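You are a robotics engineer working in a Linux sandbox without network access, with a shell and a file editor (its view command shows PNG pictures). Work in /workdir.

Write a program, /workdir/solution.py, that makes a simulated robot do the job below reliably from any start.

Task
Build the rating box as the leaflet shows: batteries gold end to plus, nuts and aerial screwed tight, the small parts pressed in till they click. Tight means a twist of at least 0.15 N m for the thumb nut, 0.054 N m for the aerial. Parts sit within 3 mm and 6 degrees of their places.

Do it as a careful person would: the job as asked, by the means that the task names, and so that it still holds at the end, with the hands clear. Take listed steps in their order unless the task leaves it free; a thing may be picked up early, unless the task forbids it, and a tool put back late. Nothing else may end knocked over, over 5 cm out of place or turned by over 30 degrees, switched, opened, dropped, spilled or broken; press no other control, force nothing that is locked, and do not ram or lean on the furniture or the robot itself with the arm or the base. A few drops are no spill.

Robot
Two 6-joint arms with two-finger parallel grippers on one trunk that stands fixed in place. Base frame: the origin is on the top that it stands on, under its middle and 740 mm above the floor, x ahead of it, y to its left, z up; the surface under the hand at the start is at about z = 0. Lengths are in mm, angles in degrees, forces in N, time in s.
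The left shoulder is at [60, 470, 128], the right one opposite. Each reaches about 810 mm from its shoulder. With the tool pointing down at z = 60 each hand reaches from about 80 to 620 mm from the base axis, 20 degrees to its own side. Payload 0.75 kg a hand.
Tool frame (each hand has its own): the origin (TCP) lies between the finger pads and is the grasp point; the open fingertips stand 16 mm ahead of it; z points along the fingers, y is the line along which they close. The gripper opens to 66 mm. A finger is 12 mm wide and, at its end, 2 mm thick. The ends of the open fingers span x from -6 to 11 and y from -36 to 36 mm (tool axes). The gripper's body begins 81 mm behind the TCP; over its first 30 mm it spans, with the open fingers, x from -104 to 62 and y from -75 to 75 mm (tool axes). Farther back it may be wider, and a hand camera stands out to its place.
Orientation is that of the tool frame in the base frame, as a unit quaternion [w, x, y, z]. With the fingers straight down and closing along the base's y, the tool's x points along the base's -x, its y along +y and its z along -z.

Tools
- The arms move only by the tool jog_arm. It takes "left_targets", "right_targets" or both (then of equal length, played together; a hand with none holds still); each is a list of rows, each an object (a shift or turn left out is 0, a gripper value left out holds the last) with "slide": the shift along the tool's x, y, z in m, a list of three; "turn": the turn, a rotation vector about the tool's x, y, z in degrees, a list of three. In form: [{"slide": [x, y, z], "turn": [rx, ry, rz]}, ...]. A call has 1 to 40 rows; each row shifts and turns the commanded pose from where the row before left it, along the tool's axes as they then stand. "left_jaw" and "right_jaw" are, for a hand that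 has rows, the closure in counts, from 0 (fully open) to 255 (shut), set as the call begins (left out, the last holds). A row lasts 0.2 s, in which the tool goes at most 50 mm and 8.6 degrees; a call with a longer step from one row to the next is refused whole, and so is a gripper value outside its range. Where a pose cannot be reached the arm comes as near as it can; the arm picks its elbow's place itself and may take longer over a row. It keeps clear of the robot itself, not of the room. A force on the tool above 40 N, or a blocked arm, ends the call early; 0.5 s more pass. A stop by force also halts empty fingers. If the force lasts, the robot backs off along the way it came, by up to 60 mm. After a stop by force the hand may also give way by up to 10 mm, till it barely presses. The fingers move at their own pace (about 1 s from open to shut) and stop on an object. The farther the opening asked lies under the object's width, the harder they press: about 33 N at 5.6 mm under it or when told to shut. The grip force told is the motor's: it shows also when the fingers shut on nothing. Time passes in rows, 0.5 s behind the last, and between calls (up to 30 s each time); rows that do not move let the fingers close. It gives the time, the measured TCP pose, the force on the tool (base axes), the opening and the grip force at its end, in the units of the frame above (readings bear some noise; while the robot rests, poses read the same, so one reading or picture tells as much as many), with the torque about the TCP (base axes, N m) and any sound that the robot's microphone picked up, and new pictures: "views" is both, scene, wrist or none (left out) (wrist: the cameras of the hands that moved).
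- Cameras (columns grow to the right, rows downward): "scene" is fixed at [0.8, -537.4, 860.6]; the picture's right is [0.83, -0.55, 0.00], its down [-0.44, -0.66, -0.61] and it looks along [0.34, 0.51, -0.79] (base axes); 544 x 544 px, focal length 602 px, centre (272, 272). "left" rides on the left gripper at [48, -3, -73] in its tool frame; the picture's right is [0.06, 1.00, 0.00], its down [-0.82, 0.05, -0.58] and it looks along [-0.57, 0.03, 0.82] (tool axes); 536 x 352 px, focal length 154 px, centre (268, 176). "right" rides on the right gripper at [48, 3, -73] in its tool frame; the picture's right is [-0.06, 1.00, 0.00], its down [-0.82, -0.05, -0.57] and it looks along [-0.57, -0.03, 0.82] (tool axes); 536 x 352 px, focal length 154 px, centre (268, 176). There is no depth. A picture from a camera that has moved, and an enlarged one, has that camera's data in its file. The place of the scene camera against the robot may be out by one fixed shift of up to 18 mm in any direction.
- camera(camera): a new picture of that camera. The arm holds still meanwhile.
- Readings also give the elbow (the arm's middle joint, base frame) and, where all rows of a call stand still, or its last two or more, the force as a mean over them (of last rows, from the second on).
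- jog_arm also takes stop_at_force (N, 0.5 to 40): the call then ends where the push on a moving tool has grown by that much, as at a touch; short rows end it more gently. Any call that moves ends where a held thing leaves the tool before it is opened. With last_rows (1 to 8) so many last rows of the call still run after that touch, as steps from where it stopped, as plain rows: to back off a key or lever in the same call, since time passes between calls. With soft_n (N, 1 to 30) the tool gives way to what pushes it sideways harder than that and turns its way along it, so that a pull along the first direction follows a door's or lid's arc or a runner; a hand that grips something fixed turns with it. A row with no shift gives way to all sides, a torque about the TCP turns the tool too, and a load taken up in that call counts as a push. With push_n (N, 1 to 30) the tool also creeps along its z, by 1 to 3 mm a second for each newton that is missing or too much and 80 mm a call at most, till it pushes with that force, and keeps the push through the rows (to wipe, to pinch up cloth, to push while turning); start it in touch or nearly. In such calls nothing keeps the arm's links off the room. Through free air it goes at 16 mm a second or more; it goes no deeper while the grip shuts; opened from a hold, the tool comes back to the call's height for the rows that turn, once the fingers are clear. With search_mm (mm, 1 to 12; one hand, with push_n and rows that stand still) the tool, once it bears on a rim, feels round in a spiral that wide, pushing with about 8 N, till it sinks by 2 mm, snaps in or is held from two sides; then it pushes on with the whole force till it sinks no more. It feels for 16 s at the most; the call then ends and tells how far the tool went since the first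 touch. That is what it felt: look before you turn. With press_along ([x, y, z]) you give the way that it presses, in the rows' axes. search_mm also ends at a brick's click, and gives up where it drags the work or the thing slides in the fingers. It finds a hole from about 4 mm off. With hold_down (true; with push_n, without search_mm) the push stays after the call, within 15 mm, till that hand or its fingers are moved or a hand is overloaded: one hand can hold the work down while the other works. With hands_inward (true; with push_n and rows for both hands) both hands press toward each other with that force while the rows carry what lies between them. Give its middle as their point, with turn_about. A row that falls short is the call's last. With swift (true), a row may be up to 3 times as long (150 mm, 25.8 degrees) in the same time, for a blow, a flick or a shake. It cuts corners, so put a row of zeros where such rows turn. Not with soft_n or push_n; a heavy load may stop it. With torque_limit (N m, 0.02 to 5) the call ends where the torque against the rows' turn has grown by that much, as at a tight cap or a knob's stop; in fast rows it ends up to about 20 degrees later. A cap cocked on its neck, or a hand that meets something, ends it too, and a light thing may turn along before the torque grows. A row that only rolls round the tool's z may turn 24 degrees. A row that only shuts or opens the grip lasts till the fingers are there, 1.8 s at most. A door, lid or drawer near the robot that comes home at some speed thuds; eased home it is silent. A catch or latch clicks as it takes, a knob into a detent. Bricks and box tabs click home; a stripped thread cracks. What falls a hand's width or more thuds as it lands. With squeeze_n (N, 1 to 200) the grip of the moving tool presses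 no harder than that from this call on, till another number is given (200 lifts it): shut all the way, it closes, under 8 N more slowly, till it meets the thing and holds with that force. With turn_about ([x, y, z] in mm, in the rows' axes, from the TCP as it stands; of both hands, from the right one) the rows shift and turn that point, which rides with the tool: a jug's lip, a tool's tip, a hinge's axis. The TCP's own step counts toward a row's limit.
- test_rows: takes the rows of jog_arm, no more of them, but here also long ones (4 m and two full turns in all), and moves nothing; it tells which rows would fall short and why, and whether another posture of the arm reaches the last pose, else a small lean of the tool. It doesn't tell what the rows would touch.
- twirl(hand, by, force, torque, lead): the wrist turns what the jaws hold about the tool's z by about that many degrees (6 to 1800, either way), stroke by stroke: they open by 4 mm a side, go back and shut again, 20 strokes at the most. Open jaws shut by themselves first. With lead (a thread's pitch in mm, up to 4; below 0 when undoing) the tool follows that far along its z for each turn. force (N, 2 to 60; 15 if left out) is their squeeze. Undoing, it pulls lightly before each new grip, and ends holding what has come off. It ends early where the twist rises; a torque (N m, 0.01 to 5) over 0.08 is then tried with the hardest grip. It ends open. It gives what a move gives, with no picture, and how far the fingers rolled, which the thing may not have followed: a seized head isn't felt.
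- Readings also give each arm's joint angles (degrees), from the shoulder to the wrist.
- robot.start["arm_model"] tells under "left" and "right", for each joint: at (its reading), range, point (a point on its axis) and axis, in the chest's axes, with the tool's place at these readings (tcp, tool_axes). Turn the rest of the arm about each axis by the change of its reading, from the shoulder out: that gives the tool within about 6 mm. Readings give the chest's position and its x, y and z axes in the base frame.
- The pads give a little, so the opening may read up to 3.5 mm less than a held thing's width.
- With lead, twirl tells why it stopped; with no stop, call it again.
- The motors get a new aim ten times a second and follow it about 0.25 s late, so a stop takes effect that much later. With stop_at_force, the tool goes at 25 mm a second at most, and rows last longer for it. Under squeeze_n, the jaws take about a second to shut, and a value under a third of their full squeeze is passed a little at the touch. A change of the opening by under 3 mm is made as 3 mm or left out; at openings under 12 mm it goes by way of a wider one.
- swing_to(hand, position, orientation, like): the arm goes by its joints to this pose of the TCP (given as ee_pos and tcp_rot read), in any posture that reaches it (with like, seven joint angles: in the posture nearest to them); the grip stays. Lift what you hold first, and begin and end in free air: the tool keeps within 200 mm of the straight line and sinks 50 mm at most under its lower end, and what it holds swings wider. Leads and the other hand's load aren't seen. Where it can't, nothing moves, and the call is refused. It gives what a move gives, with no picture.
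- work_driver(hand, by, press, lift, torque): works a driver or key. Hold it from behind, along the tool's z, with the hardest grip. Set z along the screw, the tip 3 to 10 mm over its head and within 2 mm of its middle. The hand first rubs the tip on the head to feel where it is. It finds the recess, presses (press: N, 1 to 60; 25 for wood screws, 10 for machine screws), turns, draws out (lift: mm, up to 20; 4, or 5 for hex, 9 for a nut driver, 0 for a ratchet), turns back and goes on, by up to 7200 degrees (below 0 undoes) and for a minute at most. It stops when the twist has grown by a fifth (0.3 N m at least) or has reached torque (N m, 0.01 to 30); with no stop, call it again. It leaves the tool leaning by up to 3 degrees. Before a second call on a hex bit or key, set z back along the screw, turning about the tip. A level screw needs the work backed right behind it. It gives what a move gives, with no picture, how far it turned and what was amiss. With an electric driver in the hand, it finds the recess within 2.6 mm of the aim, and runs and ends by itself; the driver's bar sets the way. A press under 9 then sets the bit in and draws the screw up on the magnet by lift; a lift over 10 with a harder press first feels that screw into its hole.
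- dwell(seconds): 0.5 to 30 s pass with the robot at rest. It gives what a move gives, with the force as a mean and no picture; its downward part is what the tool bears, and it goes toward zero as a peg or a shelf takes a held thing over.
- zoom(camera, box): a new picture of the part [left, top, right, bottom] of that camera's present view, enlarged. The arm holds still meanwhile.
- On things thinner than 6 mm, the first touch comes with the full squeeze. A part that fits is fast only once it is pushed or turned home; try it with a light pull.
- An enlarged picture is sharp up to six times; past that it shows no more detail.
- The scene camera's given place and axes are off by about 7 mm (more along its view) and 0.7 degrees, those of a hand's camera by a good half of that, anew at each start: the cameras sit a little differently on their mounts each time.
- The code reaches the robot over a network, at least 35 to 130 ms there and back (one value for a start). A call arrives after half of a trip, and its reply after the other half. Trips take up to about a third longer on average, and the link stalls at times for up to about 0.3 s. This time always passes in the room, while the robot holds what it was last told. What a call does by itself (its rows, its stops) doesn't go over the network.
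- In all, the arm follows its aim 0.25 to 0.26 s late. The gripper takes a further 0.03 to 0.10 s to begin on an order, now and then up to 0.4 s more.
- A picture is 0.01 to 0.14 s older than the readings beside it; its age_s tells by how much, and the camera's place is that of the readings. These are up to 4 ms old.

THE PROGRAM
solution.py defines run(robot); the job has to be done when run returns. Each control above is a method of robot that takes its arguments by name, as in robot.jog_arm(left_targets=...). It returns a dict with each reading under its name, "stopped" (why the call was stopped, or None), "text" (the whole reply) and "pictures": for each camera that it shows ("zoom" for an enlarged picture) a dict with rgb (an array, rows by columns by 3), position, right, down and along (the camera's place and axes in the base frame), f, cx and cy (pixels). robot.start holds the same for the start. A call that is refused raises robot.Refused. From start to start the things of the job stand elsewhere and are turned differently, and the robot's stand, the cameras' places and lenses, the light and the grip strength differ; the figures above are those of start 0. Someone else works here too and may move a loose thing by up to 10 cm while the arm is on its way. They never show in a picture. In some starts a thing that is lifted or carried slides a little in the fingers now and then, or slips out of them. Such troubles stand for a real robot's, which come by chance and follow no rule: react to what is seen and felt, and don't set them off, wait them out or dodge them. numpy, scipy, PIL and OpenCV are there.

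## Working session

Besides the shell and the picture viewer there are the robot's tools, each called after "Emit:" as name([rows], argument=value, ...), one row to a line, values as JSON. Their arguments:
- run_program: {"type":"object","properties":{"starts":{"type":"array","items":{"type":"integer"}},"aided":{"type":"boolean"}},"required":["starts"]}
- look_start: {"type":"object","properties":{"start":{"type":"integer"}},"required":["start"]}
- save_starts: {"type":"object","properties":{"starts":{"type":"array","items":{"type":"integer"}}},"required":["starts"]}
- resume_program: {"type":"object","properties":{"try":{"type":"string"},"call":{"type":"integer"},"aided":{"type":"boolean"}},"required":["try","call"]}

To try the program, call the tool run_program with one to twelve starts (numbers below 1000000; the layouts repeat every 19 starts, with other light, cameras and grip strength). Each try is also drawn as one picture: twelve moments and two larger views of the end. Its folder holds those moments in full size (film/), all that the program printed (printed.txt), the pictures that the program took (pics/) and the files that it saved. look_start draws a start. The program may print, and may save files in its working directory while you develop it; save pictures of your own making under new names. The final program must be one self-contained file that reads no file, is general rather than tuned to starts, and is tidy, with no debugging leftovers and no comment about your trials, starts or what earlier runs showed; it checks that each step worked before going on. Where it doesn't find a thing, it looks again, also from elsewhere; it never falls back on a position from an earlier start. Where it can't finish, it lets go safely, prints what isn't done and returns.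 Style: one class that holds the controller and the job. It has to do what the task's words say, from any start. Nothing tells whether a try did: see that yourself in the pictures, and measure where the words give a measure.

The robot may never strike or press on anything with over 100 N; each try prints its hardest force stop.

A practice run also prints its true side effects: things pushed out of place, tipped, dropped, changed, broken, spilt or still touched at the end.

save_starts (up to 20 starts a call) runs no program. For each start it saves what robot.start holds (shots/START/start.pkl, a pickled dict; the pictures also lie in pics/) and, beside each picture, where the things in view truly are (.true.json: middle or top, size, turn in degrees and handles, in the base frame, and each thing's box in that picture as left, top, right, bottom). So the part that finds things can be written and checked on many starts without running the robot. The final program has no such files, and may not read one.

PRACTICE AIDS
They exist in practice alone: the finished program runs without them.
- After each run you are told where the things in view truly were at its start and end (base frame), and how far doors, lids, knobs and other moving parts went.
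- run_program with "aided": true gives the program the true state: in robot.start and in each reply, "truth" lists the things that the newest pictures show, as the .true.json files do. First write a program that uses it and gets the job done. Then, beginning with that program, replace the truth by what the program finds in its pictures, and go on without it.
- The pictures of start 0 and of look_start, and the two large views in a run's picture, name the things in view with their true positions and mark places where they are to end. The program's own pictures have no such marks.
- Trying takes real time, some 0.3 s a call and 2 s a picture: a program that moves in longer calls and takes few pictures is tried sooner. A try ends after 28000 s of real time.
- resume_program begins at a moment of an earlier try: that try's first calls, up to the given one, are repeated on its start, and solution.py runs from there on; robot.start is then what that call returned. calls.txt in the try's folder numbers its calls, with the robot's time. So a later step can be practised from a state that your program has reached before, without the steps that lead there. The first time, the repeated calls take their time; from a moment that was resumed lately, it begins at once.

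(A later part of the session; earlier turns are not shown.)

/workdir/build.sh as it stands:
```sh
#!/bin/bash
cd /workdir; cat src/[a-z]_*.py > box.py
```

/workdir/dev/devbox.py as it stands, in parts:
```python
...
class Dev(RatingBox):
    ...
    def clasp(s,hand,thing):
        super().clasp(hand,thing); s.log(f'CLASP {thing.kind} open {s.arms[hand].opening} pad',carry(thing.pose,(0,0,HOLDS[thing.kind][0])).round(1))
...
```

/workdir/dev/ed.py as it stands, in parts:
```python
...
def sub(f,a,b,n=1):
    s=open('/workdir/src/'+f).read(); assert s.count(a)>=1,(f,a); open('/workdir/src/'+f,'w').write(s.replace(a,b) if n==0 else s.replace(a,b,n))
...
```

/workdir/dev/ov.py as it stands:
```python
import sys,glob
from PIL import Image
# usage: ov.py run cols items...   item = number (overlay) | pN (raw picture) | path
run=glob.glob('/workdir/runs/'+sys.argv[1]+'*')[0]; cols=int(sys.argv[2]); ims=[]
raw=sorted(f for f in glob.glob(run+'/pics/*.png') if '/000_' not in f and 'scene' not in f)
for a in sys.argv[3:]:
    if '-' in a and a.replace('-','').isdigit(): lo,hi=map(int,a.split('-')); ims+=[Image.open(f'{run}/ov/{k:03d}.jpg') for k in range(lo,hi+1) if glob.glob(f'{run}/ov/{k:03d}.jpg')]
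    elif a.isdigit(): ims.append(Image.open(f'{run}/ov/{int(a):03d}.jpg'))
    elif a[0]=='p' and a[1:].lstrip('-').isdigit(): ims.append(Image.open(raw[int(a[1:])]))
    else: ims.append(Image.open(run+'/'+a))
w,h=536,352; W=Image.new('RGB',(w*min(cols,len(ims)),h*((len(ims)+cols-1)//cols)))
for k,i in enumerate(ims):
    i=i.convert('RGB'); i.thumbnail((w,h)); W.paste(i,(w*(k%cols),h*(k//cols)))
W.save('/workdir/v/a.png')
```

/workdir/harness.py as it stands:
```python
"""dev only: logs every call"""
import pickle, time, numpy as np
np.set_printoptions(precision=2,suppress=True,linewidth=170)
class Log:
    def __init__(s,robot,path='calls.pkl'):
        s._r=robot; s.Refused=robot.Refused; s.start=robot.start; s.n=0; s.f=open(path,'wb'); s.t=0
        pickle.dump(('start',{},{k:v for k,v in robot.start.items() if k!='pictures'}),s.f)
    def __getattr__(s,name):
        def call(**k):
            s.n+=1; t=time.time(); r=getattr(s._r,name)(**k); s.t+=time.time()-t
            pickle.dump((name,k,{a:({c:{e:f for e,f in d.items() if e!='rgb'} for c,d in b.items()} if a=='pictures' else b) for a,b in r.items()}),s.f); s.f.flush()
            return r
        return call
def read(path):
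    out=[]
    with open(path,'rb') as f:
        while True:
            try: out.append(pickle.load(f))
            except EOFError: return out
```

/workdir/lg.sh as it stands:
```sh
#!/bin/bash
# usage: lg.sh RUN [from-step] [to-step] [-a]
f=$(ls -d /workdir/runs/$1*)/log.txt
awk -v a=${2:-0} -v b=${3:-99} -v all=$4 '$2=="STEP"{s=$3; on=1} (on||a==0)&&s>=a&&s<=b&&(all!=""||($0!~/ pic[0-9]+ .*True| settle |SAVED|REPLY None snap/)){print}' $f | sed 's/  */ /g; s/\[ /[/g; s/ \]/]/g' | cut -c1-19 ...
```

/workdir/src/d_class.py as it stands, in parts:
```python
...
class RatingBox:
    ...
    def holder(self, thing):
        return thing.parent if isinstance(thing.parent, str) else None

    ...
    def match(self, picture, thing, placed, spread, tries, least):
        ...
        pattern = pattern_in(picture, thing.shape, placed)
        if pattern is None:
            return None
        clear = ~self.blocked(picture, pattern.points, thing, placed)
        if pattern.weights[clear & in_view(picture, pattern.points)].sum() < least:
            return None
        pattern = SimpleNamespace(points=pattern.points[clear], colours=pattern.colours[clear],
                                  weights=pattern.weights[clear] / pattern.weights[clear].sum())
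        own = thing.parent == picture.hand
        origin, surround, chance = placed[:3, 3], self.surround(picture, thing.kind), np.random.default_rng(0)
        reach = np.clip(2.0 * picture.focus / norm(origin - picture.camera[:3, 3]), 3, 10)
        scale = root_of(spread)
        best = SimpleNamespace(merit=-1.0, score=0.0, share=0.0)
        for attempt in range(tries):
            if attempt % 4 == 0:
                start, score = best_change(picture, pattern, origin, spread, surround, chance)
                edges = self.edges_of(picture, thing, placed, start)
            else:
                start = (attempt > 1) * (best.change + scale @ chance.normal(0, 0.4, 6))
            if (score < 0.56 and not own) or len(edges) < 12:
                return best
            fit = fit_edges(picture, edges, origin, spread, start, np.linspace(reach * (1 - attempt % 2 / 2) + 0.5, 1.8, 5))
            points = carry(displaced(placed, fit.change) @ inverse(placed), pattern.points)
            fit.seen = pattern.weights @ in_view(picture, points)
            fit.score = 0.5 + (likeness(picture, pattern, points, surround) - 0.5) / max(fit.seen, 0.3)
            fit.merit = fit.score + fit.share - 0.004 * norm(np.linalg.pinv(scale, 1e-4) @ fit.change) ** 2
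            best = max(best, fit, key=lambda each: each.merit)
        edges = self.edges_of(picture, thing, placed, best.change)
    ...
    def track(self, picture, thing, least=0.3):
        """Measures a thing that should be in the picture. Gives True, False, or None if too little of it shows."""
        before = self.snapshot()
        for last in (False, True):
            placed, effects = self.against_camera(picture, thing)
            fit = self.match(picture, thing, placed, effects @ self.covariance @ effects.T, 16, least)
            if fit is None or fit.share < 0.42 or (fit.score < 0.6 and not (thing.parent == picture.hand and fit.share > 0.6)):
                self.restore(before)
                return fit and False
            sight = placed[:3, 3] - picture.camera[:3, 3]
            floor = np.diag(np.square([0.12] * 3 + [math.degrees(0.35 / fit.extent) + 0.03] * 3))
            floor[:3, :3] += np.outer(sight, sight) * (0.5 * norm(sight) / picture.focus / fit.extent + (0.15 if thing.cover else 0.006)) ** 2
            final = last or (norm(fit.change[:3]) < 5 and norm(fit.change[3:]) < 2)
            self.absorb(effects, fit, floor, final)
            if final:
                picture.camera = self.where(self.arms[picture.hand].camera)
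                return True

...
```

```bash
cd /workdir && cat src/h_handle.py
```

```text
    # ------------------------------------------------------------ taking and putting down

    def box_of(self, thing):
        return carry(self.where(thing), corners(*bounds(thing.shape)))

    def close_look(self, hand, thing, margin):
        """Measures a thing on the table from near by."""
        for shift, turn in ((2.5, 2), (10, 10)):
            self.loosen(thing, on_table(thing.kind, shift, turn) * np.array([1, 1, 0, 0, 0, 1]))
            if self.track(self.look_at(hand, self.box_of(thing), margin + shift), thing, 0.2):
                return
        self.lose(thing)
        raise RuntimeError(f"the {thing.kind} is not where it was")

    def sink_to(self, hand, tool):
        """Goes down to a pose's height, making up for what friction holds back."""
        self.send(hand, self.aims_along(hand, self.line_to(hand, tool)), pace=6)
        for _ in range(3):
            short = (self.where(hand) - tool)[2, 3]
            if short < 0.8 or self.arms[hand].force[2] > 5:
                break
            aim = shifted(tool_at(hand, self.arms[hand].aim), z=-short)
            self.send(hand, [joints_at(hand, aim, self.arms[hand].aim)], pace=3)

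    def clasp(self, hand, thing, within=3.0):
        """Shuts the fingers on a thing that lies between them, and checks its width."""
        arm, held = self.arms[hand], inverse(self.where(hand)) @ self.where(thing)
        width = width_of(thing.kind, inverse(held))
        self.set_jaws(hand, 0, rest=3)
        if abs(arm.opening - width + 1.4) > within:
            self.set_jaws(hand, width + JAW_SLACK, rest=2)
            raise RuntimeError(f"the fingers missed the {thing.kind}")
        held[1, 3] -= carry(held, (0, 0, HOLDS[thing.kind][0]))[1]
        self.put(thing, hand, held, (1.2, 0.3, 1.0, 1, 1, 1.5))
        arm.load = thing

    def pick(self, thing, move):
        """Takes a thing from the table."""
        hand = move.hand
        thing.pose = move.start
        self.park(OTHER[hand])
        self.travel(hand, shifted(move.start @ move.grip, z=STANDOFF), opening=FULL_OPENING)
        self.close_look(hand, thing, 22)
        tip = carry(self.where(thing) @ move.grip, (0, 0, FINGERTIP))[2]
        above = min(self.box_of(thing)[:, 2].max() - tip + 6, 28)
        self.settle(hand, shifted(self.where(thing) @ move.grip, z=above), 2.0)
        self.close_look(hand, thing, 8)
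        tool = self.where(thing) @ move.grip
        self.settle(hand, shifted(tool, z=above), 0.6, opening=width_of(thing.kind, move.grip) + JAW_SLACK)
        self.sink_to(hand, tool)
        self.clasp(hand, thing)
        self.rise(hand, STANDOFF, pace=15)

    def tool_for(self, thing, goal):
        """The tool's pose that brings the held thing to a goal."""
        return goal @ inverse(thing.pose)

    def check_grip(self, picture, thing):
        """Measures how a thing sits in the fingers, where it may have slid."""
        for deviations in ((0.7, 0.1, 0.7, 0.3, 0.7, 0.3), (4, 0.3, 4, 1, 8, 1)):
            self.loosen(thing, deviations)
            if self.track(picture, thing, 0.1) is not False:
                return

    def let_go(self, hand, thing, parent, placed, deviations):
        self.relax(hand)
        self.arms[hand].load = None
        self.put(thing, parent, placed, deviations)
        self.set_jaws(hand, self.arms[hand].opening + JAW_SLACK / 2 + 3, rest=2)
        self.rise(hand, 30, pace=10)

    def set_down(self, hand, thing, goal):
        """Puts the held thing on the table."""
        self.travel(hand, shifted(self.tool_for(thing, goal), z=STANDOFF))
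        self.check_grip(self.look_at(hand, self.box_of(thing)), thing)
        self.settle(hand, shifted(self.tool_for(thing, goal), z=10), 2)
        self.press(hand, 4, 10)
        self.let_go(hand, thing, None, shifted(goal, *(self.where(thing) - goal)[:2, 3]), on_table(thing.kind, 3, 3))
        self.rise(hand, bounds(thing.shape)[1][2])

    def receive(self, taker, thing, grip):
        """Closes in on a thing that the other hand holds out. Pictures tell where it is sideways, and a touch how far off."""
        def close_in(back, doubt):
            self.loosen(thing, (doubt, doubt, 0, 0, 0, 0))
            if not self.track(self.look_at(taker, self.box_of(thing), 4 + 3 * doubt, 5), thing, 0.2):
                raise RuntimeError(f"the {taker} camera does not show the {thing.kind}")
            self.settle(taker, self.where(thing) @ grip @ pose(z=-back), 0.8 + back / 20)

        close_in(35, 10)
        close_in(20, 2)
        self.set_jaws(taker, 0, rest=3)
        self.send(taker, [], rest=14, push_n=4)
        tip = carry(inverse(self.where(thing)) @ self.where(taker), (3, 0, FINGERTIP))
        thing.pose = thing.pose @ pose(z=tip[2] - bounds(thing.shape)[1][2])
        self.arms[taker].lead = np.zeros(6)
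        self.anchor(taker)
        self.glide(taker, self.line_to(taker, self.where(taker) @ pose(z=-15)), pace=8)
        self.set_jaws(taker, FULL_OPENING, rest=3)
        close_in(4, 2)
        close_in(0, 1)
        self.clasp(taker, thing, 1.5)

    def hand_over(self, giver, thing):
        """Passes a thing that is held by its foot to the other hand, which takes it by its head."""
        taker = OTHER[giver]
        grips = [pose(rz=heading(inverse(thing.pose)) + turn) @ upright_grip(thing.kind) for turn in (90, -90)]
        placed, grip = self.meeting(giver, inverse(thing.pose), grips)
        for hand, tool in ((giver, self.tool_for(thing, placed)), (taker, placed @ grip @ pose(z=-70))):
            self.travel(hand, pointing_down(270, SIDE[hand] * 200, 260))
            self.travel(hand, tool, opening=FULL_OPENING if hand == taker else None)
        self.check_grip(self.look_at(giver, self.box_of(thing)), thing)
        before = self.snapshot()
        thing.cover = finger_blocks(self.arms[giver].opening, thing.pose)
        try:
            overlap = max(block.high[2] for block in thing.cover) - carry(grip, (0, 0, FINGERTIP))[2]
            if overlap > 9:
                raise RuntimeError(f"the {thing.kind} sits too deep in the fingers")
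            self.receive(taker, thing, shifted(grip, z=np.clip(overlap - 4, 0, 2.5)))
        except RuntimeError:
            thing.cover = []
            self.restore(before)
            self.set_jaws(taker, FULL_OPENING, rest=3)
            self.back_away(taker)
            if self.holder(thing):
                self.put_aside(thing)
            raise
        thing.cover, held = [], thing.pose
        self.restore(before)
        self.put(thing, taker, held, (1.2, 0.3, 0.7, 1, 3, 1.5))
        self.arms[giver].load = None
        self.set_jaws(giver, FULL_OPENING, rest=3)
        self.back_away(giver)
        self.travel(taker, pointing_down(270, SIDE[taker] * 200, 260))

    def put_aside(self, thing):
        """Puts a held thing on free table."""
        hand, room = self.holder(thing), self.room()
        takes = [(0.0, hand, self.where(thing), inverse(thing.pose))]
        moves = [self.best_move(thing, takes, stop, room, False) for stop in self.stopovers(thing, self.where(thing), room)]
        if not any(math.isfinite(move.cost) for move in moves):
            raise RuntimeError(f"there is no room to put the {thing.kind} down")
        self.set_down(hand, thing, min(moves, key=lambda move: move.cost).goal)

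    def back_away(self, hand):
        self.glide(hand, self.line_to(hand, self.where(hand) @ pose(z=-60)), pace=15)
        self.park(hand)

    # ------------------------------------------------------------ fitting

    def offset(self, thing, base, seat):
        """How far a thing is from its seat, along the base axes, and how far it leans."""
        placed, goal = self.where(thing), self.where(base) @ seat
        axis = 2 if thing.kind in ROUND else slice(3)
        return (placed - goal)[:3, 3], math.degrees(np.abs(placed - goal)[:3, axis].max())

    def measure_base(self, picture, base):
        """Measures the box, which may have shifted on the table."""
        root = self.root(base)
        for shift, turn in ((0.4, 0.1), (8, 3)):
            self.loosen(root, (shift, shift, 0, 0, 0, turn))
            if self.track(picture, base, 0.05) is not False:
                return
        self.lose(root)
        raise RuntimeError(f"the {base.kind} is not where it was")

    def rehearse(self, thing, move):
        """Measures the chassis from the pose in which the hand will hide it with this thing."""
        hand, chassis = move.hand, self.chassis
        tool = shifted(move.goal @ move.grip, z=ENTRIES[thing.kind][0] + 3.5)
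        on_chassis = inverse(self.where(chassis)) @ tool
        self.park(OTHER[hand])
        self.travel(hand, shifted(tool, z=STANDOFF), opening=FULL_OPENING)
        for within in (None, 3, 2):
            if within:
                self.settle(hand, self.where(chassis) @ on_chassis, within)
            self.measure_base(self.look_at(hand, carry(self.where(hand), [(60, 0, 50), (-150, 0, 50)]), 36, 2), chassis)
        self.rehearsal = hand, self.arms[hand].q, inverse(self.where(hand)) @ self.where(chassis)
        self.rise(hand, STANDOFF)

    def recall(self):
        """Puts the estimate of the chassis where the rehearsal saw it."""
        (hand, q, seen), self.rehearsal = self.rehearsal, None
        arm = self.arms[hand]
        now, arm.q = arm.q, q
        self.chassis.pose = self.where(hand) @ seen
        arm.q = now

    def sight(self, hand, thing, base, seat):
        """Measures the held thing, and what it goes onto, in one picture."""
        around = carry(self.where(base) @ seat, corners((-20, -20, 0), (20, 20, 0)))
        ahead = carry(self.where(hand), [(70, 0, 40), (3, 0, 12), (-20, 0, 16)])
        picture = self.look_at(hand, np.vstack([ahead, around]), 3, 2.0)
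        self.check_grip(picture, thing)
        if thing is not self.hood:
            self.measure_base(picture, base)

    def hover(self, hand, thing, base, seat, within, aside=(0, 0)):
        """Brings the held thing to just above its seat."""
        tool = shifted(self.tool_for(thing, self.where(base) @ seat), *aside, ENTRIES[thing.kind][0] + 3.5)
        self.settle(hand, tool, within, bounds(thing.shape)[1][0])

    def gauge(self, hand, thing, base, seat):
        """Sees how far a thing is from its seat while it is pressed and the arm flexes; the estimate stays as it is."""
        before = self.snapshot()
        self.loosen(self.root(base), (1, 1, 3, 0.3, 0.3, 0.2))
        self.sight(hand, thing, base, seat)
        miss = self.offset(thing, base, seat)[0]
        self.restore(before)
        return miss

    def push_in(self, hand, thing, base, seat, search):
        """Sets the held thing down on its place and pushes it in. Gives whether it is in, and how far off it first touched."""
        rim, rest = ENTRIES[thing.kind]

        def measure():
            miss = np.zeros(3) if self.clicked else self.gauge(hand, thing, base, seat)
            return miss, miss[2] < min((rim + rest) / 2, rim - 2.5) and norm(miss[:2]) < 4

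        self.press(hand, 5)
        first, entered = measure()
        caught = entered
        if not entered and norm(first[:2]) < search + 1:
            caught = "it sank" in (self.press(hand, 8, rows=2, search_mm=search)["stopped"] or "")
            entered = measure()[1]
        if thing.kind in CLICKING and (entered or caught):
            for force in (10, 15, 20):
                if not self.clicked:
                    self.press(hand, force)
            entered = measure()[1]
        return entered, first

    def insert(self, hand, thing, base, seat):
        """Sets the held thing into its place, with a new look and aim after each miss. Gives whether it went in."""
        self.travel(hand, shifted(self.tool_for(thing, self.where(base) @ seat), z=STANDOFF))
        self.sight(hand, thing, base, seat)
        self.hover(hand, thing, base, seat, 2.5)
        if self.rehearsal:
            self.recall()
        aside, self.clicked = np.zeros(2), False
        for search in (5, 6, 8) if thing is self.hood else (2.5, 2.5, 3, 3, 4):
            self.sight(hand, thing, base, seat)
            self.hover(hand, thing, base, seat, 0.6, aside)
            before = self.offset(thing, base, seat)[0]
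            entered, miss = self.push_in(hand, thing, base, seat, search)
            if entered:
                return True
            aside = 0.7 * np.clip(before - miss, -1.5, 1.5)[:2]
            self.relax(hand)
            self.rise(hand, max(ENTRIES[thing.kind][0] + 6 - self.offset(thing, base, seat)[0][2], 6), pace=6)
        self.rise(hand, STANDOFF)
        return False

    def inspect(self, hand, thing, base, seat):
        """Measures a thing that was let go in its place. Gives its offset and lean."""
        picture = self.look_at(hand, self.box_of(thing), 25, 2.5)
        if thing is self.hood:
            self.loosen(self.chassis, (3, 3, 0, 0, 0, 0.5))
        else:
            self.measure_base(picture, base)
        if self.track(picture, thing, 0.1) is False:
            self.loosen(thing, (3, 3, 3, 8, 8, 3))
            if self.track(picture, thing, 0.1) is False:
                self.lose(thing)
                raise RuntimeError(f"the {thing.kind} did not stay in its place")
        return self.offset(thing, base, seat)

    def thumb(self, hand, thing, base, seat, force):
        """Presses on the highest part of a thing with the shut fingertips."""
        placed = self.where(thing)
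        ends = [(0, 0, -14), (0, 0, 14)] if thing.kind == "battery" else [(0, 0, bounds(thing.shape)[1][2])]
        point = max(carry(placed, ends), key=lambda each: each[2]) + (0, 0, 7 * (thing.kind == "battery"))
        tool = self.where(hand)
        tool = shifted(tool, *point - carry(tool, (3.5, 0, FINGERTIP)))
        self.set_jaws(hand, 0, rest=2)
        self.settle(hand, shifted(tool, z=6), 1.0)
        for each in (8, force):
            self.press(hand, each)
        self.relax(hand)
        self.rise(hand, 20, pace=10)
        self.set_jaws(hand, 3 * JAW_SLACK, rest=2)

    def secure(self, hand, thing, base, seat):
        """Lets go of a thing in its place, and sees to it that it sits right."""
        self.let_go(hand, thing, base, seat, (0.4, 0.4, 1, 0.3, 0.3, 0.1) if thing is self.hood else (0.5, 0.5, 2, 2, 2, 1))
        for force in (20, 30, None):
            miss, lean = self.inspect(hand, thing, base, seat)
            sits = norm(miss[:2]) < 2.5 and miss[2] < 3 and lean < (8 if self.clicked else 4.5)
            if sits and (self.clicked or thing.kind not in CLICKING or not force):
                self.put(thing, base, seat, (0.2, 0.2, 0.2, 0.1, 0.1, 0.05))
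                thing.fitted = True
                return
            if norm(miss[:2]) > 4 or thing.kind not in CLICKING or not force:
                break
            self.thumb(hand, thing, base, seat, force)
        self.put(thing, None, self.where(thing), (1, 1, 1, 2, 2, 2))
        raise RuntimeError(f"the {thing.kind} does not sit right")

    def screw(self, hand, thing, base, seat):
        """Turns a thing that stands on its thread till it is down and tight, centring the fingers anew for each bout."""
        arm, (torque, enough) = self.arms[hand], TWISTS[thing.kind]
        grip = pose(rz=heading(inverse(self.where(base) @ seat) @ self.where(hand)) + 180) @ upright_grip(thing.kind)
        height, tight = ENTRIES[thing.kind][1], 0
        arm.load = None
        self.relax(hand)
        for bout in range(12):
            by = 360 if bout == 0 or height < 1.5 else 720
            reply = self.take_in(self.robot.twirl(hand=hand, by=by, torque=torque, lead=1.0))
            self.anchor(hand)
            slip = re.search(r"at about ([\d.]+) N m", reply["stopped"] or "")
            reached = "rose to the torque" in (reply["stopped"] or "") or bool(slip and float(slip[1]) >= enough)
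            self.put(thing, base, shifted(seat, z=max(height - reply["fingers rolled"] / 360, 0)), (0.3, 0.3, 1, 0.5, 0.5, 0))
            self.loosen(self.root(base), (2.5, 2.5, 0, 0, 0, 1))
            self.rise(hand, 14, pace=6)
            self.glide(hand, [self.joints_for(hand, shifted(self.where(thing) @ grip, z=16))])
            height = max(self.inspect(hand, thing, base, seat)[0][2], 0)
            tight += reached and height < 2
            if tight == 2:
                thing.fitted = True
                self.rise(hand, bounds(thing.shape)[1][2], pace=10)
                return
            self.settle(hand, self.where(thing) @ grip, 0.7, opening=width_of(thing.kind, grip) + 9)
            self.relax(hand)
        raise RuntimeError(f"the {thing.kind} does not get tight")
```

```bash
cd /workdir && cat src/g_plan.py src/i_job.py; python dev/ov.py 043_start0 3 123-127,135
```

```text
    # ------------------------------------------------------------ choosing how to carry a thing

    def strain(self, hand, tool, room, body):
        """How awkward a tool pose and the way down to it are; infinite if they cannot be had."""
        if abs(tool[2, 1]) > 0.15 or tool[2, 2] > -0.5:
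            return math.inf
        postures = [joints_at(hand, shifted(tool, *-self.arms[hand].errors[18:] + (0, 0, lift))) for lift in (0, STANDOFF + 10)]
        if any(q is None for q in postures):
            return math.inf
        slack = np.minimum(postures - JOINT_LOW * (1, 1, 1, 1, 0, 1), JOINT_HIGH - postures).min(0) - (5, 3, 4, 10, 18, 12)
        gap = clearance(room, carry(tool, body[0]), body[1])
        if slack.min() < 0 or gap < 0:
            return math.inf
        lean = math.degrees(math.acos(min(-tool[2, 2], 1)))
        tight = np.square(ramp(slack, np.array([20, 10, 30, 40, 25, 40]), 0)) @ (1, 1, 5, 1, 1, 1)
        return (lean / 25) ** 2 + tight + 12 / (2 + gap) + 0.001 * abs(postures[0][5]) + 0.004 * abs(postures[0][3])

    def takes(self, thing, placed, room):
        """The best way to take a thing that lies in this pose, for each hand and grip."""
        grips = list(grips_of(thing.kind, placed))
        body = self.body(width_of(thing.kind, inverse(grips[0][1]) @ grips[0][2]) + JAW_SLACK)
        palm = body[0][body[0][:, 2] < -50]
        best = {}
        for name, spun, tool in grips:
            grip = inverse(spun) @ tool
            for hand in SIDE:
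                cost = self.strain(hand, tool, room, body)
                if cost < best.get((hand, name), (math.inf,))[0] and distance_to(thing.shape, carry(grip, palm)).min() > 8:
                    best[hand, name] = (cost, hand, spun, grip)
        return sorted(best.values(), key=lambda take: take[0])

    def best_move(self, thing, takes, target, room, final):
        """The easiest way from one of these takes to a target pose."""
        best = SimpleNamespace(cost=math.inf)
        for cost, hand, spun, grip in takes:
            if cost > best.cost or (final and thing.kind in TWISTS and grip[2, 2] > -0.995):
                continue
            body = self.body(width_of(thing.kind, grip) + JAW_SLACK / 2)
            for goal in variants(thing.kind, target):
                total = cost + self.strain(hand, goal @ grip, room, body)
                if total < best.cost:
                    best = SimpleNamespace(cost=total, hand=hand, start=spun, grip=grip, goal=goal, final=final)
        return best

    def stopovers(self, thing, seat, room):
        """Poses on free table at which a thing might be put down on its way, the likeliest first."""
        here = self.where(thing)
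        if thing.kind == "hood":
            rests = [pose(rz=heading(here) + turn) for turn in range(0, 360, 45)]
        elif thing.kind == "battery":
            rests = [pose(rz=yaw) @ resting(thing.kind, pose(ry=90)) for yaw in range(0, 360, 30)]
        elif thing.kind in ROUND and (thing.pose[2, 2] > 0.8 if self.holder(thing) else here[2, 2] < -0.8):
            rests = [resting(thing.kind, pose(rx=180))]
        else:
            rests = [pose()] if thing.kind in ROUND else [pose(rz=yaw) for yaw in range(0, 360, 45)]
        spots = np.mgrid[90:531:20, -400:401:20, 0:1].reshape(3, -1).T
        hands = [min(SHOULDER.values(), key=lambda shoulder: norm(shoulder - each[:3, 3])) for each in (here, seat)]
        reach = np.array([np.linalg.norm((spots - shoulder)[:, :2], axis=1) for shoulder in hands])
        effort = (np.abs(reach - 380) ** 3).sum(0) + 1000 * np.linalg.norm(spots - here[:3, 3], axis=1)
        margin = 8 if thing.kind == "hood" else 24
        low, high = bounds(thing.shape)
        footprint = np.mgrid[tuple(slice(one - margin, two + margin, 9j if two - one < 99 else 50j) for one, two in zip(low, high))]
        taken = self.clutter | (room[2] > 0)
        found = []
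        for rest in rests:
            free = ~taken[cells_of(spots[:, None] + carry(rest, footprint.reshape(3, -1).T))].any(1)
            chosen = []
            for index in np.flatnonzero(free)[np.argsort(effort[free])]:
                if len(chosen) < 12 and all(norm(spots[index] - spots[other]) > 35 for other in chosen):
                    chosen.append(index)
            found += [(rank, pose(*spots[index]) @ rest) for rank, index in enumerate(chosen)]
        return [placed for _, placed in sorted(found, key=lambda each: each[0])][:60]

    def onward(self, thing, takes, seat, room):
        """The easiest way from one of these takes to the seat. A move with no goal passes the thing to the other hand."""
        best = self.best_move(thing, takes, seat, room, True)
        for cost, hand, spun, grip in takes:
            if grip[2, 2] > 0.8 and cost + STOPOVER_COST < best.cost:
                passed = [(cost + STOPOVER_COST, OTHER[hand], spun, upright_grip(thing.kind))]
                total = self.best_move(thing, passed, seat, room, True).cost
                if total < best.cost:
                    best = SimpleNamespace(cost=total, hand=hand, start=spun, grip=grip, goal=None, final=False)
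        return best

    def plan(self, thing, seat):
        """The next move that brings a thing nearer to its seat: straight there, or to a place for a better grip."""
        room, here = self.room(but=(thing,)), self.where(thing)
        takes = [(0.0, thing.parent, here, inverse(thing.pose))] if self.holder(thing) else self.takes(thing, here, room)
        best = self.onward(thing, takes, seat, room)
        score = best.cost
        for stop in self.stopovers(thing, seat, room) if score > STOPOVER_COST + 4 else ():
            first = self.best_move(thing, takes, stop, room, False)
            if first.cost + STOPOVER_COST < score:
                rest = min(self.onward(thing, self.takes(thing, stop, room), seat, room).cost, 100)
                if first.cost + STOPOVER_COST + rest < score:
                    best, score = first, first.cost + STOPOVER_COST + rest
        if math.isinf(score):
            raise RuntimeError(f"no hand can bring the {thing.kind} to its place")
        return best

    def meeting(self, giver, held, grips):
        """A pose in mid-air for a thing held so, and the one of these grips for the other hand, with both cameras looking down."""
        def merit(choice):
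            tools = {giver: choice[0] @ held, OTHER[giver]: choice[0] @ choice[1]}
            postures = [joints_at(hand, tool) for hand, tool in tools.items()]
            if any(q is None for q in postures):
                return -math.inf
            slack = np.minimum(postures - JOINT_LOW * (1, 1, 1, 1, 0, 1), JOINT_HIGH - postures) * (1, 1, 1, 0.5, 1, 0.5)
            return slack.min() + 5 * sum(tool[2, 0] for tool in tools.values())

        places = [pose(x, 0, 230, rx=90 * SIDE[giver]) @ pose(rz=roll) for x in (250, 270, 290) for roll in range(0, 360, 15)]
        return max(((placed, grip) for placed in places for grip in grips), key=merit)

    # ------------------------------------------------------------ the job

    def advance(self, thing, base, seat):
        """Makes the next move that brings a thing nearer to its seat."""
        for each in (self.root(base), thing):
            if each.pose is None:
                self.find(each)
        move = self.plan(thing, self.where(base) @ seat)
        hand = move.hand
        target = inverse(self.where(base)) @ move.goal if move.final else None
        if not self.holder(thing):
            self.rehearsal = None
            if move.final and thing.kind in ("board", "hood"):
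                self.rehearse(thing, move)
            self.pick(thing, move)
        if move.goal is None:
            self.hand_over(hand, thing)
        elif not move.final:
            self.set_down(hand, thing, move.goal)
        elif not self.insert(hand, thing, base, target):
            self.put_aside(thing)
        elif thing.kind in TWISTS:
            self.screw(hand, thing, base, target)
        else:
            self.secure(hand, thing, base, target)

    def back_off(self):
        """Lifts the hands clear of whatever they may be touching."""
        for hand in SIDE:
            self.anchor(hand)
            if self.where(hand)[2, 3] < 130:
                self.send(hand, self.aims_along(hand, self.line_to(hand, shifted(self.where(hand), z=40))), pace=15)
                self.anchor(hand)

    def install(self, kind, base, seat):
        """Does one step of the leaflet, starting over from the present state after each setback."""
        spare = [thing for thing in self.things if thing.kind == kind and not thing.fitted]
        goal = (self.where(base) @ seat)[:3, 3]
        thing = min(spare, key=lambda each: math.inf if each.pose is None else norm(self.where(each)[:3, 3] - goal))
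        for _ in range(14):
            try:
                self.advance(thing, base, seat)
            except (RuntimeError, self.robot.Refused) as setback:
                print(f"{kind}: {setback}")
                self.back_off()
            if thing.fitted:
                return
        raise RuntimeError(f"the {kind} could not be fitted")

    def run(self):
        for hand in SIDE:
            self.calibrate(hand)
        self.survey()
        for kind, base, seat in STEPS:
            self.install(kind, getattr(self, base), seat)
        for hand in SIDE:
            self.park(hand)


def run(robot):
    RatingBox(robot).run()Traceback (most recent call last):
  File "/workdir/dev/ov.py", line 10, in <module>
    else: ims.append(Image.open(run+'/'+a))
                     ~~~~~~~~~~^^^^^^^^^^^
    fp = builtins.open(filename, "rb")
FileNotFoundError: [Errno 2] No such file or directory: '/workdir/runs/043_start0/123-127,135'
```

```bash
cd /workdir && cat dev/ov.py; cat dev/devbox.py; python dev/ov.py 043_start0 3 123-127 135
```

```text
import sys,glob
from PIL import Image
# usage: ov.py run cols items...   item = number (overlay) | pN (raw picture) | path
run=glob.glob('/workdir/runs/'+sys.argv[1]+'*')[0]; cols=int(sys.argv[2]); ims=[]
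raw=sorted(f for f in glob.glob(run+'/pics/*.png') if '/000_' not in f and 'scene' not in f)
for a in sys.argv[3:]:
    if '-' in a and a.replace('-','').isdigit(): lo,hi=map(int,a.split('-')); ims+=[Image.open(f'{run}/ov/{k:03d}.jpg') for k in range(lo,hi+1) if glob.glob(f'{run}/ov/{k:03d}.jpg')]
    elif a.isdigit(): ims.append(Image.open(f'{run}/ov/{int(a):03d}.jpg'))
    elif a[0]=='p' and a[1:].lstrip('-').isdigit(): ims.append(Image.open(raw[int(a[1:])]))
    else: ims.append(Image.open(run+'/'+a))
w,h=536,352; W=Image.new('RGB',(w*min(cols,len(ims)),h*((len(ims)+cols-1)//cols)))
for k,i in enumerate(ims):
    i=i.convert('RGB'); i.thumbnail((w,h)); W.paste(i,(w*(k%cols),h*(k//cols)))
W.save('/workdir/v/a.png')
"""dev only: logging subclass, checkpoints"""
import sys; sys.path[:0]=['/workdir']
import pickle, os, time, traceback
from box import *
from harness import Log
from PIL import Image, ImageDraw
def overlay(b,pic,things=None,text=''):
    im=(255*(pic.rgb.clip(0,255)/255)**.75).astype(np.uint8)
    im[cv2.morphologyEx(pic.free.astype(np.uint8),cv2.MORPH_GRADIENT,np.ones((2,2)))>0]=(0,200,255)
    eye=pic.camera[:3,3]
    for t in things or b.known():
        W=b.where(t); L=outline(t.shape,carry(inverse(W),eye),max(.3,3*norm(W[:3,3]-eye)/pic.focus)); P=carry(W,L[:,:3])
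        if not len(P) or not in_view(pic,P).any(): continue
        r,c,i=pixel_at(pic.free,project(pic,P[~b.blocked(pic,P,t,W)])); im[r[i],c[i]]=(255,0,255)
    im=Image.fromarray(im); ImageDraw.Draw(im).text((3,3),text,fill=(255,255,0)); return im
KIND={'rating box chassis':'chassis','circuit board':'board','rating box hood':'hood','radio module':'radio','thumb nut':'nut','volume knob':'knob','lamp lens':'lens'}
kind_of=lambda n:KIND.get(n,n.split()[0])
class Dev(RatingBox):
    npic=0; keep=False; truth=()
    def __getstate__(s): return {k:v for k,v in s.__dict__.items() if k not in('robot','pic')}
    def log(s,*a):
        with open('log.txt','a') as f: print(s.robot.n,*a,file=f)
    def save(s,name):
        s.calls=s.robot.n; pickle.dump(s,open(name+'.pkl','wb')); s.log('SAVED',name)
    def take_in(s,reply):
        s.reply=reply
        if reply['stopped'] or reply.get('heard') or 'strokes' in reply: s.log('REPLY',reply['stopped'],reply.get('heard'),reply.get('fingers rolled',''))
        r=super().take_in(reply)
        return r
    def shoot(s,hand,box=None):
        reply = s.robot.zoom(camera=hand, box=box) if box else s.robot.camera(camera=hand)
        s.truth=reply.get('truth',()); s.npic+=1
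        s.pic=s.develop(hand, next(iter(reply["pictures"].values()))); s.pic.n=s.npic; s.pic.notes=''
        s.draw(s.pic); return s.pic
    def draw(s,pic): os.makedirs('ov',exist_ok=True); overlay(s,pic,text=f'{pic.n} {pic.hand} {pic.notes}').save(f'ov/{pic.n:03d}.jpg',quality=88)
    def match(s,*a): s.lastmatch=r=super().match(*a); return r
    def track(s,pic,thing,*a,**k):
        before=s.against_camera(pic,thing)[0]; before=inverse(pic.camera)@before; s.lastshare=None
        r=super().track(pic,thing,*a,**k)
        if r is not None:
            after=s.against_camera(pic,thing)[0]; d=twist_of(inverse(pose(*after[:3,3]))@after@inverse(pic.camera@before)@pose(*after[:3,3]))
            s.log(f' pic{pic.n} {thing.kind} {r} score {s.lastmatch.score:.2f} share {s.lastmatch.share:.2f} moved',d.round(1))
            pic.notes+=f' {thing.kind}:{int(r)}'; s.draw(pic)
            if s.keep and norm((after-pic.camera)[:3,3])<260:
                os.makedirs('tr',exist_ok=True); pickle.dump((SimpleNamespace(rgb=pic.rgb.astype(np.float16),free=pic.free,focus=pic.focus,centre=pic.centre,camera=pic.camera.copy()),after,thing.parent if isinstance(thing.parent,str) else None),open(f'tr/{pic.n:03d}_{thing.kind}.pkl','wb'))
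        return r
    def settle(s,hand,tool,*a,**k):
        n=s.robot.n; r=super().settle(hand,tool,*a,**k); W=s.where(hand)
        s.log(' settle',s.robot.n-n,(W-tool)[:3,3].round(1),turn_of(W@inverse(tool)).round(1)); return r
    cur=None
    def off(s):
        if not s.cur or len(s.cur)!=3: return ''
        th,base,seat=s.cur
        if th.pose is None or s.root(base).pose is None: return 'lost'
        G=s.where(base)@seat; W=s.where(th); C=s.where(s.chassis)[:3,:3]
        return f'off {(C.T@(W-G)[:3,3]).round(1)} lean {s.offset(th,base,seat)[1]:.1f}'
    def plan(s,thing,*a,**k):
        t=time.time(); m=super().plan(thing,*a,**k); G=m.goal
        s.log(f'PLAN {thing.kind} {m.hand} cost {m.cost:.1f} final {m.final} from',m.start[:3,3].round(),'to',None if G is None else G[:3,3].round(),f'pitch {math.degrees(math.acos(min(1,-(m.start@m.grip)[2,2]))):.0f} {time.time()-t:.0f}s'); s.move=m; return m
    def clasp(s,hand,thing):
        super().clasp(hand,thing); s.log(f'CLASP {thing.kind} open {s.arms[hand].opening} pad',carry(thing.pose,(0,0,HOLDS[thing.kind][0])).round(1))
    def insert(s,hand,thing,base,seat):
        s.cur=thing,base,seat; r=super().insert(hand,thing,base,seat); return r
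    def hover(s,hand,thing,base,seat,within,*a):
        super().hover(hand,thing,base,seat,within,*a)
        if within<1: s.log('HOVER',s.off(),'pad',carry(thing.pose,(0,0,HOLDS[thing.kind][0])).round(1),'q',s.arms[hand].q.round())
    def gauge(s,*a):
        m=super().gauge(*a); s.log('GAUGE',(s.where(s.chassis)[:3,:3].T@m).round(1),'pic',s.npic); return m
    def spot(s,pic,th,rests,allowed,tries=1):
        r=super().spot(pic,th,rests,allowed,tries)
        if tries>1: s.log('EXAMINE pic',pic.n,[(round(float(a),2),round(math.degrees(math.acos(np.clip(p[2,2],-1,1))))) for a,p in r[:6]])
        return r
    def press(s,hand,force,rows=8,**k):
        r=super().press(hand,force,rows,**k)
        s.log(f'PUSH {force} {"search" if "search_mm" in k else ""}',s.off(),'F',s.arms[hand].force,'open',s.arms[hand].opening,'click' if s.clicked else '',*re.findall(r'since the first touch.*',r['text'])); return r
    def receive(s,taker,thing,grip):
        z=thing.pose[2,3]; s.log('RECEIVE held',thing.pose[:3,3].round(1),'grip z',grip[2,3].round(1)); 
        try: super().receive(taker,thing,grip)
        finally: s.log('RECEIVED',thing.parent,s.lastheld)
    def loosen(s,thing,d):
        if getattr(thing,'cover',0): s.lastheld=thing.pose[:3,3].round(1); s.log(' held',s.lastheld)
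        super().loosen(thing,d)
    lastheld=None
    def set_down(s,hand,thing,goal):
        s.cur=None; s.log('SETDOWN',thing.kind,goal[:3,3].round()); super().set_down(hand,thing,goal)
    def let_go(s,hand,thing,*a):
        W=s.where(hand); z=s.where(thing)[2,3]; super().let_go(hand,thing,*a); s.log('LETGO z',round(z,1),'rose',(s.where(hand)-W)[:3,3].round(1))
    def inspect(s,hand,thing,base,seat):
        r=super().inspect(hand,thing,base,seat); s.log('INSPECT',s.off(),'pic',s.npic); return r
    def back_off(s):
        s.log('SETBACK',traceback.format_exc().strip().split('\n')[-1],[f.name for f in traceback.extract_tb(sys.exc_info()[2]) if 'box.py' in f.filename and 'devbox' not in f.filename][2:]); s.setbacks=getattr(s,'setbacks',0)+1
        if s.setbacks>s.patience: raise SystemError('too many setbacks')
        super().back_off()
    patience=6; stop=99
    def install(s,kind,base,seat):
        i=sum(t.fitted for t in s.things)
        if i>=s.stop: raise SystemError('stop')
        s.log(f'STEP {i} {kind}'); super().install(kind,base,seat); s.log('TRUE',tell(s,kind)); s.save(f'done{i}')
    def survey(s):
        super().survey(); s.log('SURVEY missing',[t.kind for t in s.things if t.pose is None]); s.save('surveyed')
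def resume(robot,path):
    b=pickle.load(open('/workdir/runs/'+path+'.pkl','rb')); b.robot=Log(robot); b.robot.n=b.calls; open('offset','w').write(str(b.calls)); b.setbacks=0
    vars(b).setdefault('rehearsal',None); b.clicked=False
    for t in b.things:
        t.shape=SHAPES[t.kind]; vars(t).setdefault("cover",[]); vars(t).setdefault('last_place',np.array([300.,0,0]))
    return b
def tell(b,*kinds):
    """true pose of things relative to the true chassis"""
    T=b.robot.camera(camera='scene').get('truth',[])+list(b.truth)
    T=list({(t['name'],round(t['centre'][0]/9),round(t['centre'][1]/9)):t for t in T[::-1]}.values())
    ch=[t for t in T if 'chassis' in t['name']]
    if not ch: return ''
    C=pose(*ch[-1]['centre'][:2],0,rz=ch[-1]['yaw']); s=f"chassis {ch[-1]['centre'][:2]} {ch[-1]['yaw']}"
    for t in T:
        if kind_of(t['name']) in kinds and abs(carry(inverse(C),t['centre'])[1])<40: s+=f" | {kind_of(t['name'])} {carry(inverse(C),t['centre']).round()} yaw {wrap(t['yaw']-heading(C)):.0f} tilt {t['tilt']}"
    return s
def go(robot,path=None,**k):
    t0=time.time(); c0=time.process_time(); b=resume(robot,path) if path else Dev(Log(robot)); vars(b).update(k)
    try:
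        if path:
            for kind,base,seat in STEPS[sum(t.fitted for t in b.things):]: b.install(kind,getattr(b,base),seat)
            for h in SIDE: b.park(h)
        else: b.run()
    except SystemError: pass
    except Exception: b.log("CRASH",traceback.format_exc()[-700:])
    b.log('END',sum(t.fitted for t in b.things),'fitted, setbacks',getattr(b,'setbacks',0),'pics',b.npic,f'wall {time.time()-t0:.0f} robot {b.robot.t:.0f} cpu {time.process_time()-c0:.0f}'); b.log('FINAL',tell(b,*KINDS[1:]))
```

View /workdir/v/a.png

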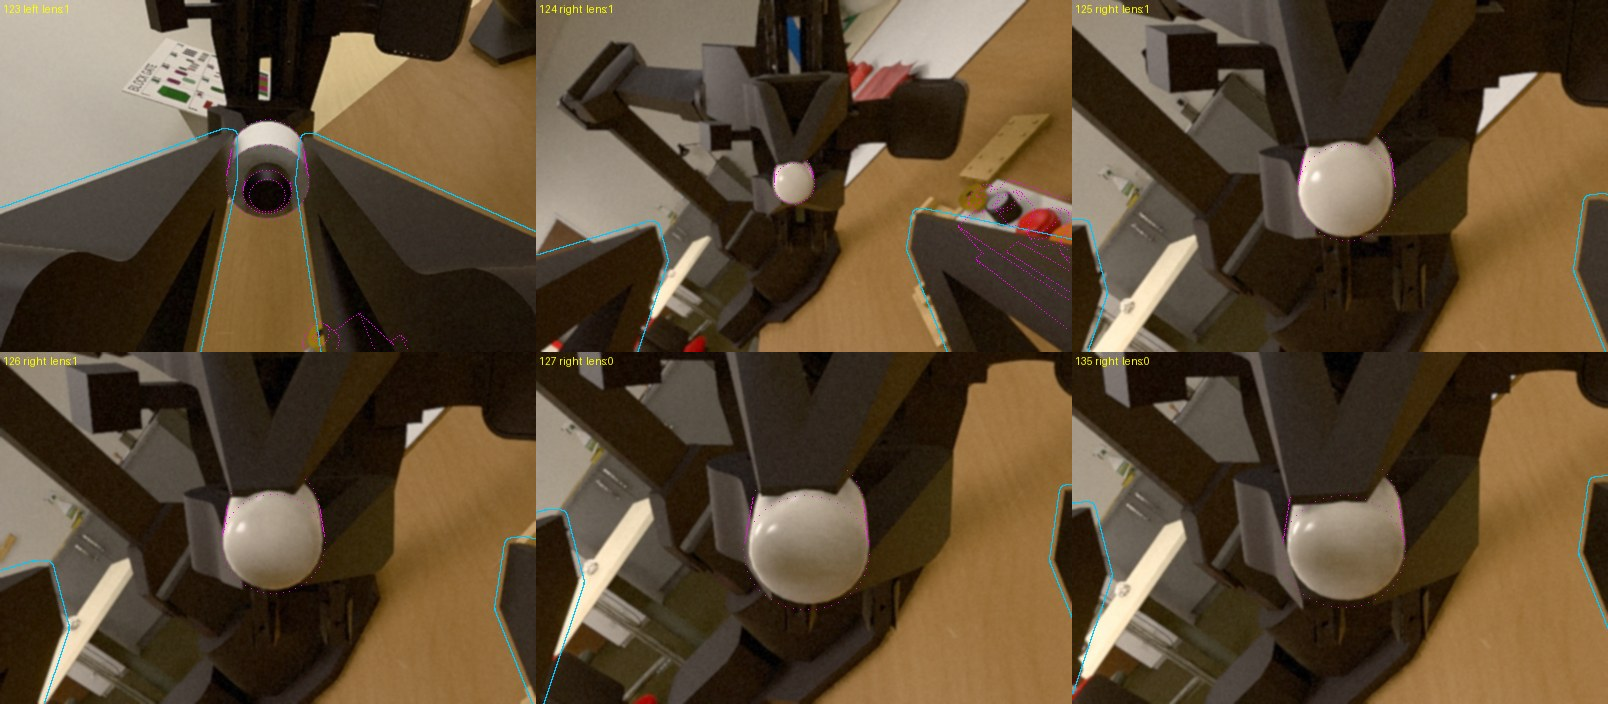

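```bash
cd /workdir && cat dev/ed.py | head -30; python - <<'E'
import sys; sys.path[:0]=['dev']
from ed import *
sub('d_class',"        own = thing.parent == picture.hand\n","")
sub('d_class',"(score < 0.56 and not own)","(score < 0.56 and not self.holder(thing))")
sub('d_class',"not (thing.parent == picture.hand and fit.share > 0.6)","not (self.holder(thing) and fit.share > 0.6)")
E
./build.sh; cat solution.py
```

```text
import re
def sub(f,a,b,n=1):
    s=open('/workdir/src/'+f).read(); assert s.count(a)>=1,(f,a); open('/workdir/src/'+f,'w').write(s.replace(a,b) if n==0 else s.replace(a,b,n))
def method(f,name,new):
    s=open('/workdir/src/'+f).read(); m=re.search(r'    def '+name+r'\(.*?(?=\n    def |\n    # ---|\n\ndef |\Z)',s,re.S); assert m,name
    open('/workdir/src/'+f,'w').write(s[:m.start()]+(new.strip('\n')+'\n'+s[m.end():] if new else s[m.end()+1:]))
def func(f,name,new):
    s=open('/workdir/src/'+f).read(); m=re.search(r'^def '+name+r'\(.*?(?=\n\n\n|\n?\Z)',s,re.S|re.M); assert m,name
    open('/workdir/src/'+f,'w').write(s[:m.start()]+(new.strip('\n')+s[m.end():] if new else s[m.end()+3:]))
import sys; sys.path[:0]=['/workdir/dev']
from devbox import *
def run(robot):
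    go(robot,'042_start0/done13',patience=3)Traceback (most recent call last):
  File "<stdin>", line 3, in <module>
  File "/workdir/dev/ed.py", line 3, in sub
    s=open('/workdir/src/'+f).read(); assert s.count(a)>=1,(f,a); open('/workdir/src/'+f,'w').write(s.replace(a,b) if n==0 else s.replace(a,b,n))
      ~~~~^^^^^^^^^^^^^^^^^^^
FileNotFoundError: [Errno 2] No such file or directory: '/workdir/src/d_class'
```

```bash
cd /workdir && python - <<'E'
import sys; sys.path[:0]=['dev']
from ed import *
sub('d_class.py',"        own = thing.parent == picture.hand\n","")
sub('d_class.py',"(score < 0.56 and not own)","(score < 0.56 and not self.holder(thing))")
sub('d_class.py',"not (thing.parent == picture.hand and fit.share > 0.6)","not (self.holder(thing) and fit.share > 0.6)")
E
./build.sh
```

```text
(no output)
```

Emit:
resume_program(try="042_start0", call=516, aided=true)

```text
start 0: the program ran to its end; ended at 1636 s after 32 calls; force stops 0; side effects: rating lamp is still touched; picture: runs/044_start0/film.png
truly, at the start (base frame, mm): rating box chassis middle [363.0, 20.0, 33.0], turned -83.0 degrees; circuit board middle [309.0, 278.0, 22.0], turned -78.0 degrees; rating box hood middle [491.0, 26.0, 28.0], turned -88.0 degrees; battery middle [385.0, 309.0, 15.0], turned -77.0 degrees; battery middle [434.0, 320.0, 15.0], turned -77.0 degrees; radio module middle [129.0, 310.0, 8.0], turned -27.0 degrees; buzzer middle [198.0, 73.0, 8.0], turned -68.0 degrees; thumb nut middle [132.0, 98.0, 9.0], turned 162.0 degrees; thumb nut middle [186.0, 240.0, 9.0], turned -13.0 degrees; red push button middle [260.0, -108.0, 12.0], turned -95.0 degrees; orange push button middle [515.0, -377.0, 12.0], turned 170.0 degrees; yellow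 push button middle [415.0, -296.0, 12.0], turned 139.0 degrees; green push button middle [222.0, -285.0, 12.0], turned 146.0 degrees; blue push button middle [436.0, -383.0, 12.0], turned 160.0 degrees; volume knob middle [228.0, -176.0, 9.0], turned -62.0 degrees; lamp lens middle [249.0, 43.0, 10.0], turned -14.0 degrees
truly, at the end (base frame, mm): rating box chassis middle [362.0, 14.0, 33.0], turned -83.0 degrees; rating box hood middle [361.0, 14.0, 37.0], turned -83.0 degrees; thumb nut middle [343.0, 165.0, 62.0], turned -13.0 degrees; red push button middle [356.0, 87.0, 54.0], turned -94.0 degrees; green push button middle [369.0, -17.0, 54.0], turned 94.0 degrees; volume knob middle [351.0, 126.0, 62.0], turned -114.0 degrees; lamp lens middle [286.0, -8.0, 225.0], turned -179.0 degrees; aerial middle [143.0, -105.0, 42.0], turned -147.0 degrees; module holder middle [255.0, 150.0, 6.0], turned -90.0 degrees; aerial holder middle [128.0, -82.0, 6.0], turned -57.0 degrees; board rest middle [309.0, 278.0, 9.0], turned -78.0 degrees; rating box leaflet middle [653.0, 108.0, 133.0], turned -91.0 degrees; cell cradle middle [409.0, 314.0, 5.0], turned -77.0 degrees
```

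```bash
cd /workdir && ./lg.sh 044_start0 14 15 -a | tail -32; tail -5 runs/044_start0/log.txt
```

```text
533 RECEIVE held [3. 0. 2.6] grip z 27.5
533 held [3. 0. 2.6]
534 pic124 lens True score 0.75 share 0.89 moved [0.1 0.1 0.7 -0.4 0. 0.9]
535 settle 1 [-2.2 0.2 -0.4] [0.1 -0.1 0.]
535 held [3.1 -1.1 2.6]
536 pic125 lens True score 0.72 share 0.90 moved [-0.4 0.1 0.1 -1.2 -0. 1.5]
537 settle 1 [-0.3 0.7 -0.4] [0.1 -0.2 0.]
541 held [3.2 -1.9 1.8]
542 pic126 lens True score 0.68 share 0.87 moved [-0. 0. -0.5 -0.3 0. 0.5]
544 settle 2 [0.8 0. 1.2] [-0.4 -0. 0.]
544 held [2.7 -1.8 1.8]
545 pic127 lens True score 0.61 share 0.83 moved [0.4 0.1 -0.1 0.1 -0.3 0.]
547 settle 2 [-0.2 0.3 -1.] [0. -0.3 0.]
547 RECEIVED left [2.7 -1.8 1.8]
547 CRASH ce(thing, base, seat)
 ~~~~~~~~~~~~^^^^^^^^^^^^^^^^^^^
 File "/workdir/box.py", line 1863, in advance
 self.hand_over(hand, thing)
 ~~~~~~~~~~~~~~^^^^^^^^^^^^^
 File "/workdir/box.py", line 1640, in hand_over
 self.receive(taker, thing, shifted(grip, z=np.clip(overlap - 4, 0, 2.5)))
 ~~~~~~~~~~~~^^^^^^^^^^^^^^^^^^^^^^^^^^^^^^^^^^^^^^^^^^^^^^^^^^^^^^^^^^^^^
 File "/workdir/dev/devbox.py", line 78, in receive
 try: super().receive(taker,thing,grip)
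 ~~~~~~~~~~~~~~~^^^^^^^^^^^^^^^^^^
 File "/workdir/box.py", line 1623, in receive
 self.clasp(taker, thing, 1.5)
 ~~~~~~~~~~^^^^^^^^^^^^^^^^^^^
TypeError: Dev.clasp() takes 3 positional arguments but 4 were given

547 END 14 fitted, setbacks 0 pics 127 wall 54 robot 51 cpu 2
548 FINAL chassis [362.0, 14.0] -83.0 | board [-268. -20. 9.] yaw 5 tilt 0 | knob [-113. 3. 62.] yaw -31 tilt 0 | blue [66. 4. 54.] yaw -54 tilt 0 | green [32. 3. 54.] yaw 177 tilt 0 | yello
    ~~~~~~~~~~^^^^^^^^^^^^^^^^^^^
TypeError: Dev.clasp() takes 3 positional arguments but 4 were given

547 END 14 fitted, setbacks 0 pics 127 wall 54 robot 51 cpu 2
548 FINAL chassis [362.0, 14.0] -83.0 | board [-268.  -20.    9.] yaw 5 tilt 0 | knob [-113.    3.   62.] yaw -31 tilt 0 | blue [66.  4. 54.] yaw -54 tilt 0 | green [32.  3. 54.] yaw 177 tilt 0 | yellow [-4.  3. 54.] yaw -90 tilt 0 | orange [-39.   3.  54.] yaw -72 tilt 0 | red [-73.   3.  54.] yaw -11 tilt 0 | nut [-152.   -0.   62.] yaw 70 tilt 0 | nut [152.   0.  62.] yaw -55 tilt 0 | hood [-0. -1. 37.] yaw 0 tilt 0
```

```bash
cd /workdir && python - <<'E'
s=open('dev/devbox.py').read()
s=s.replace("""    def clasp(s,hand,thing):
        super().clasp(hand,thing);""","""    def clasp(s,hand,thing,*a):
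        super().clasp(hand,thing,*a);""")
open('dev/devbox.py','w').write(s)
E
```

```text
(no output)
```

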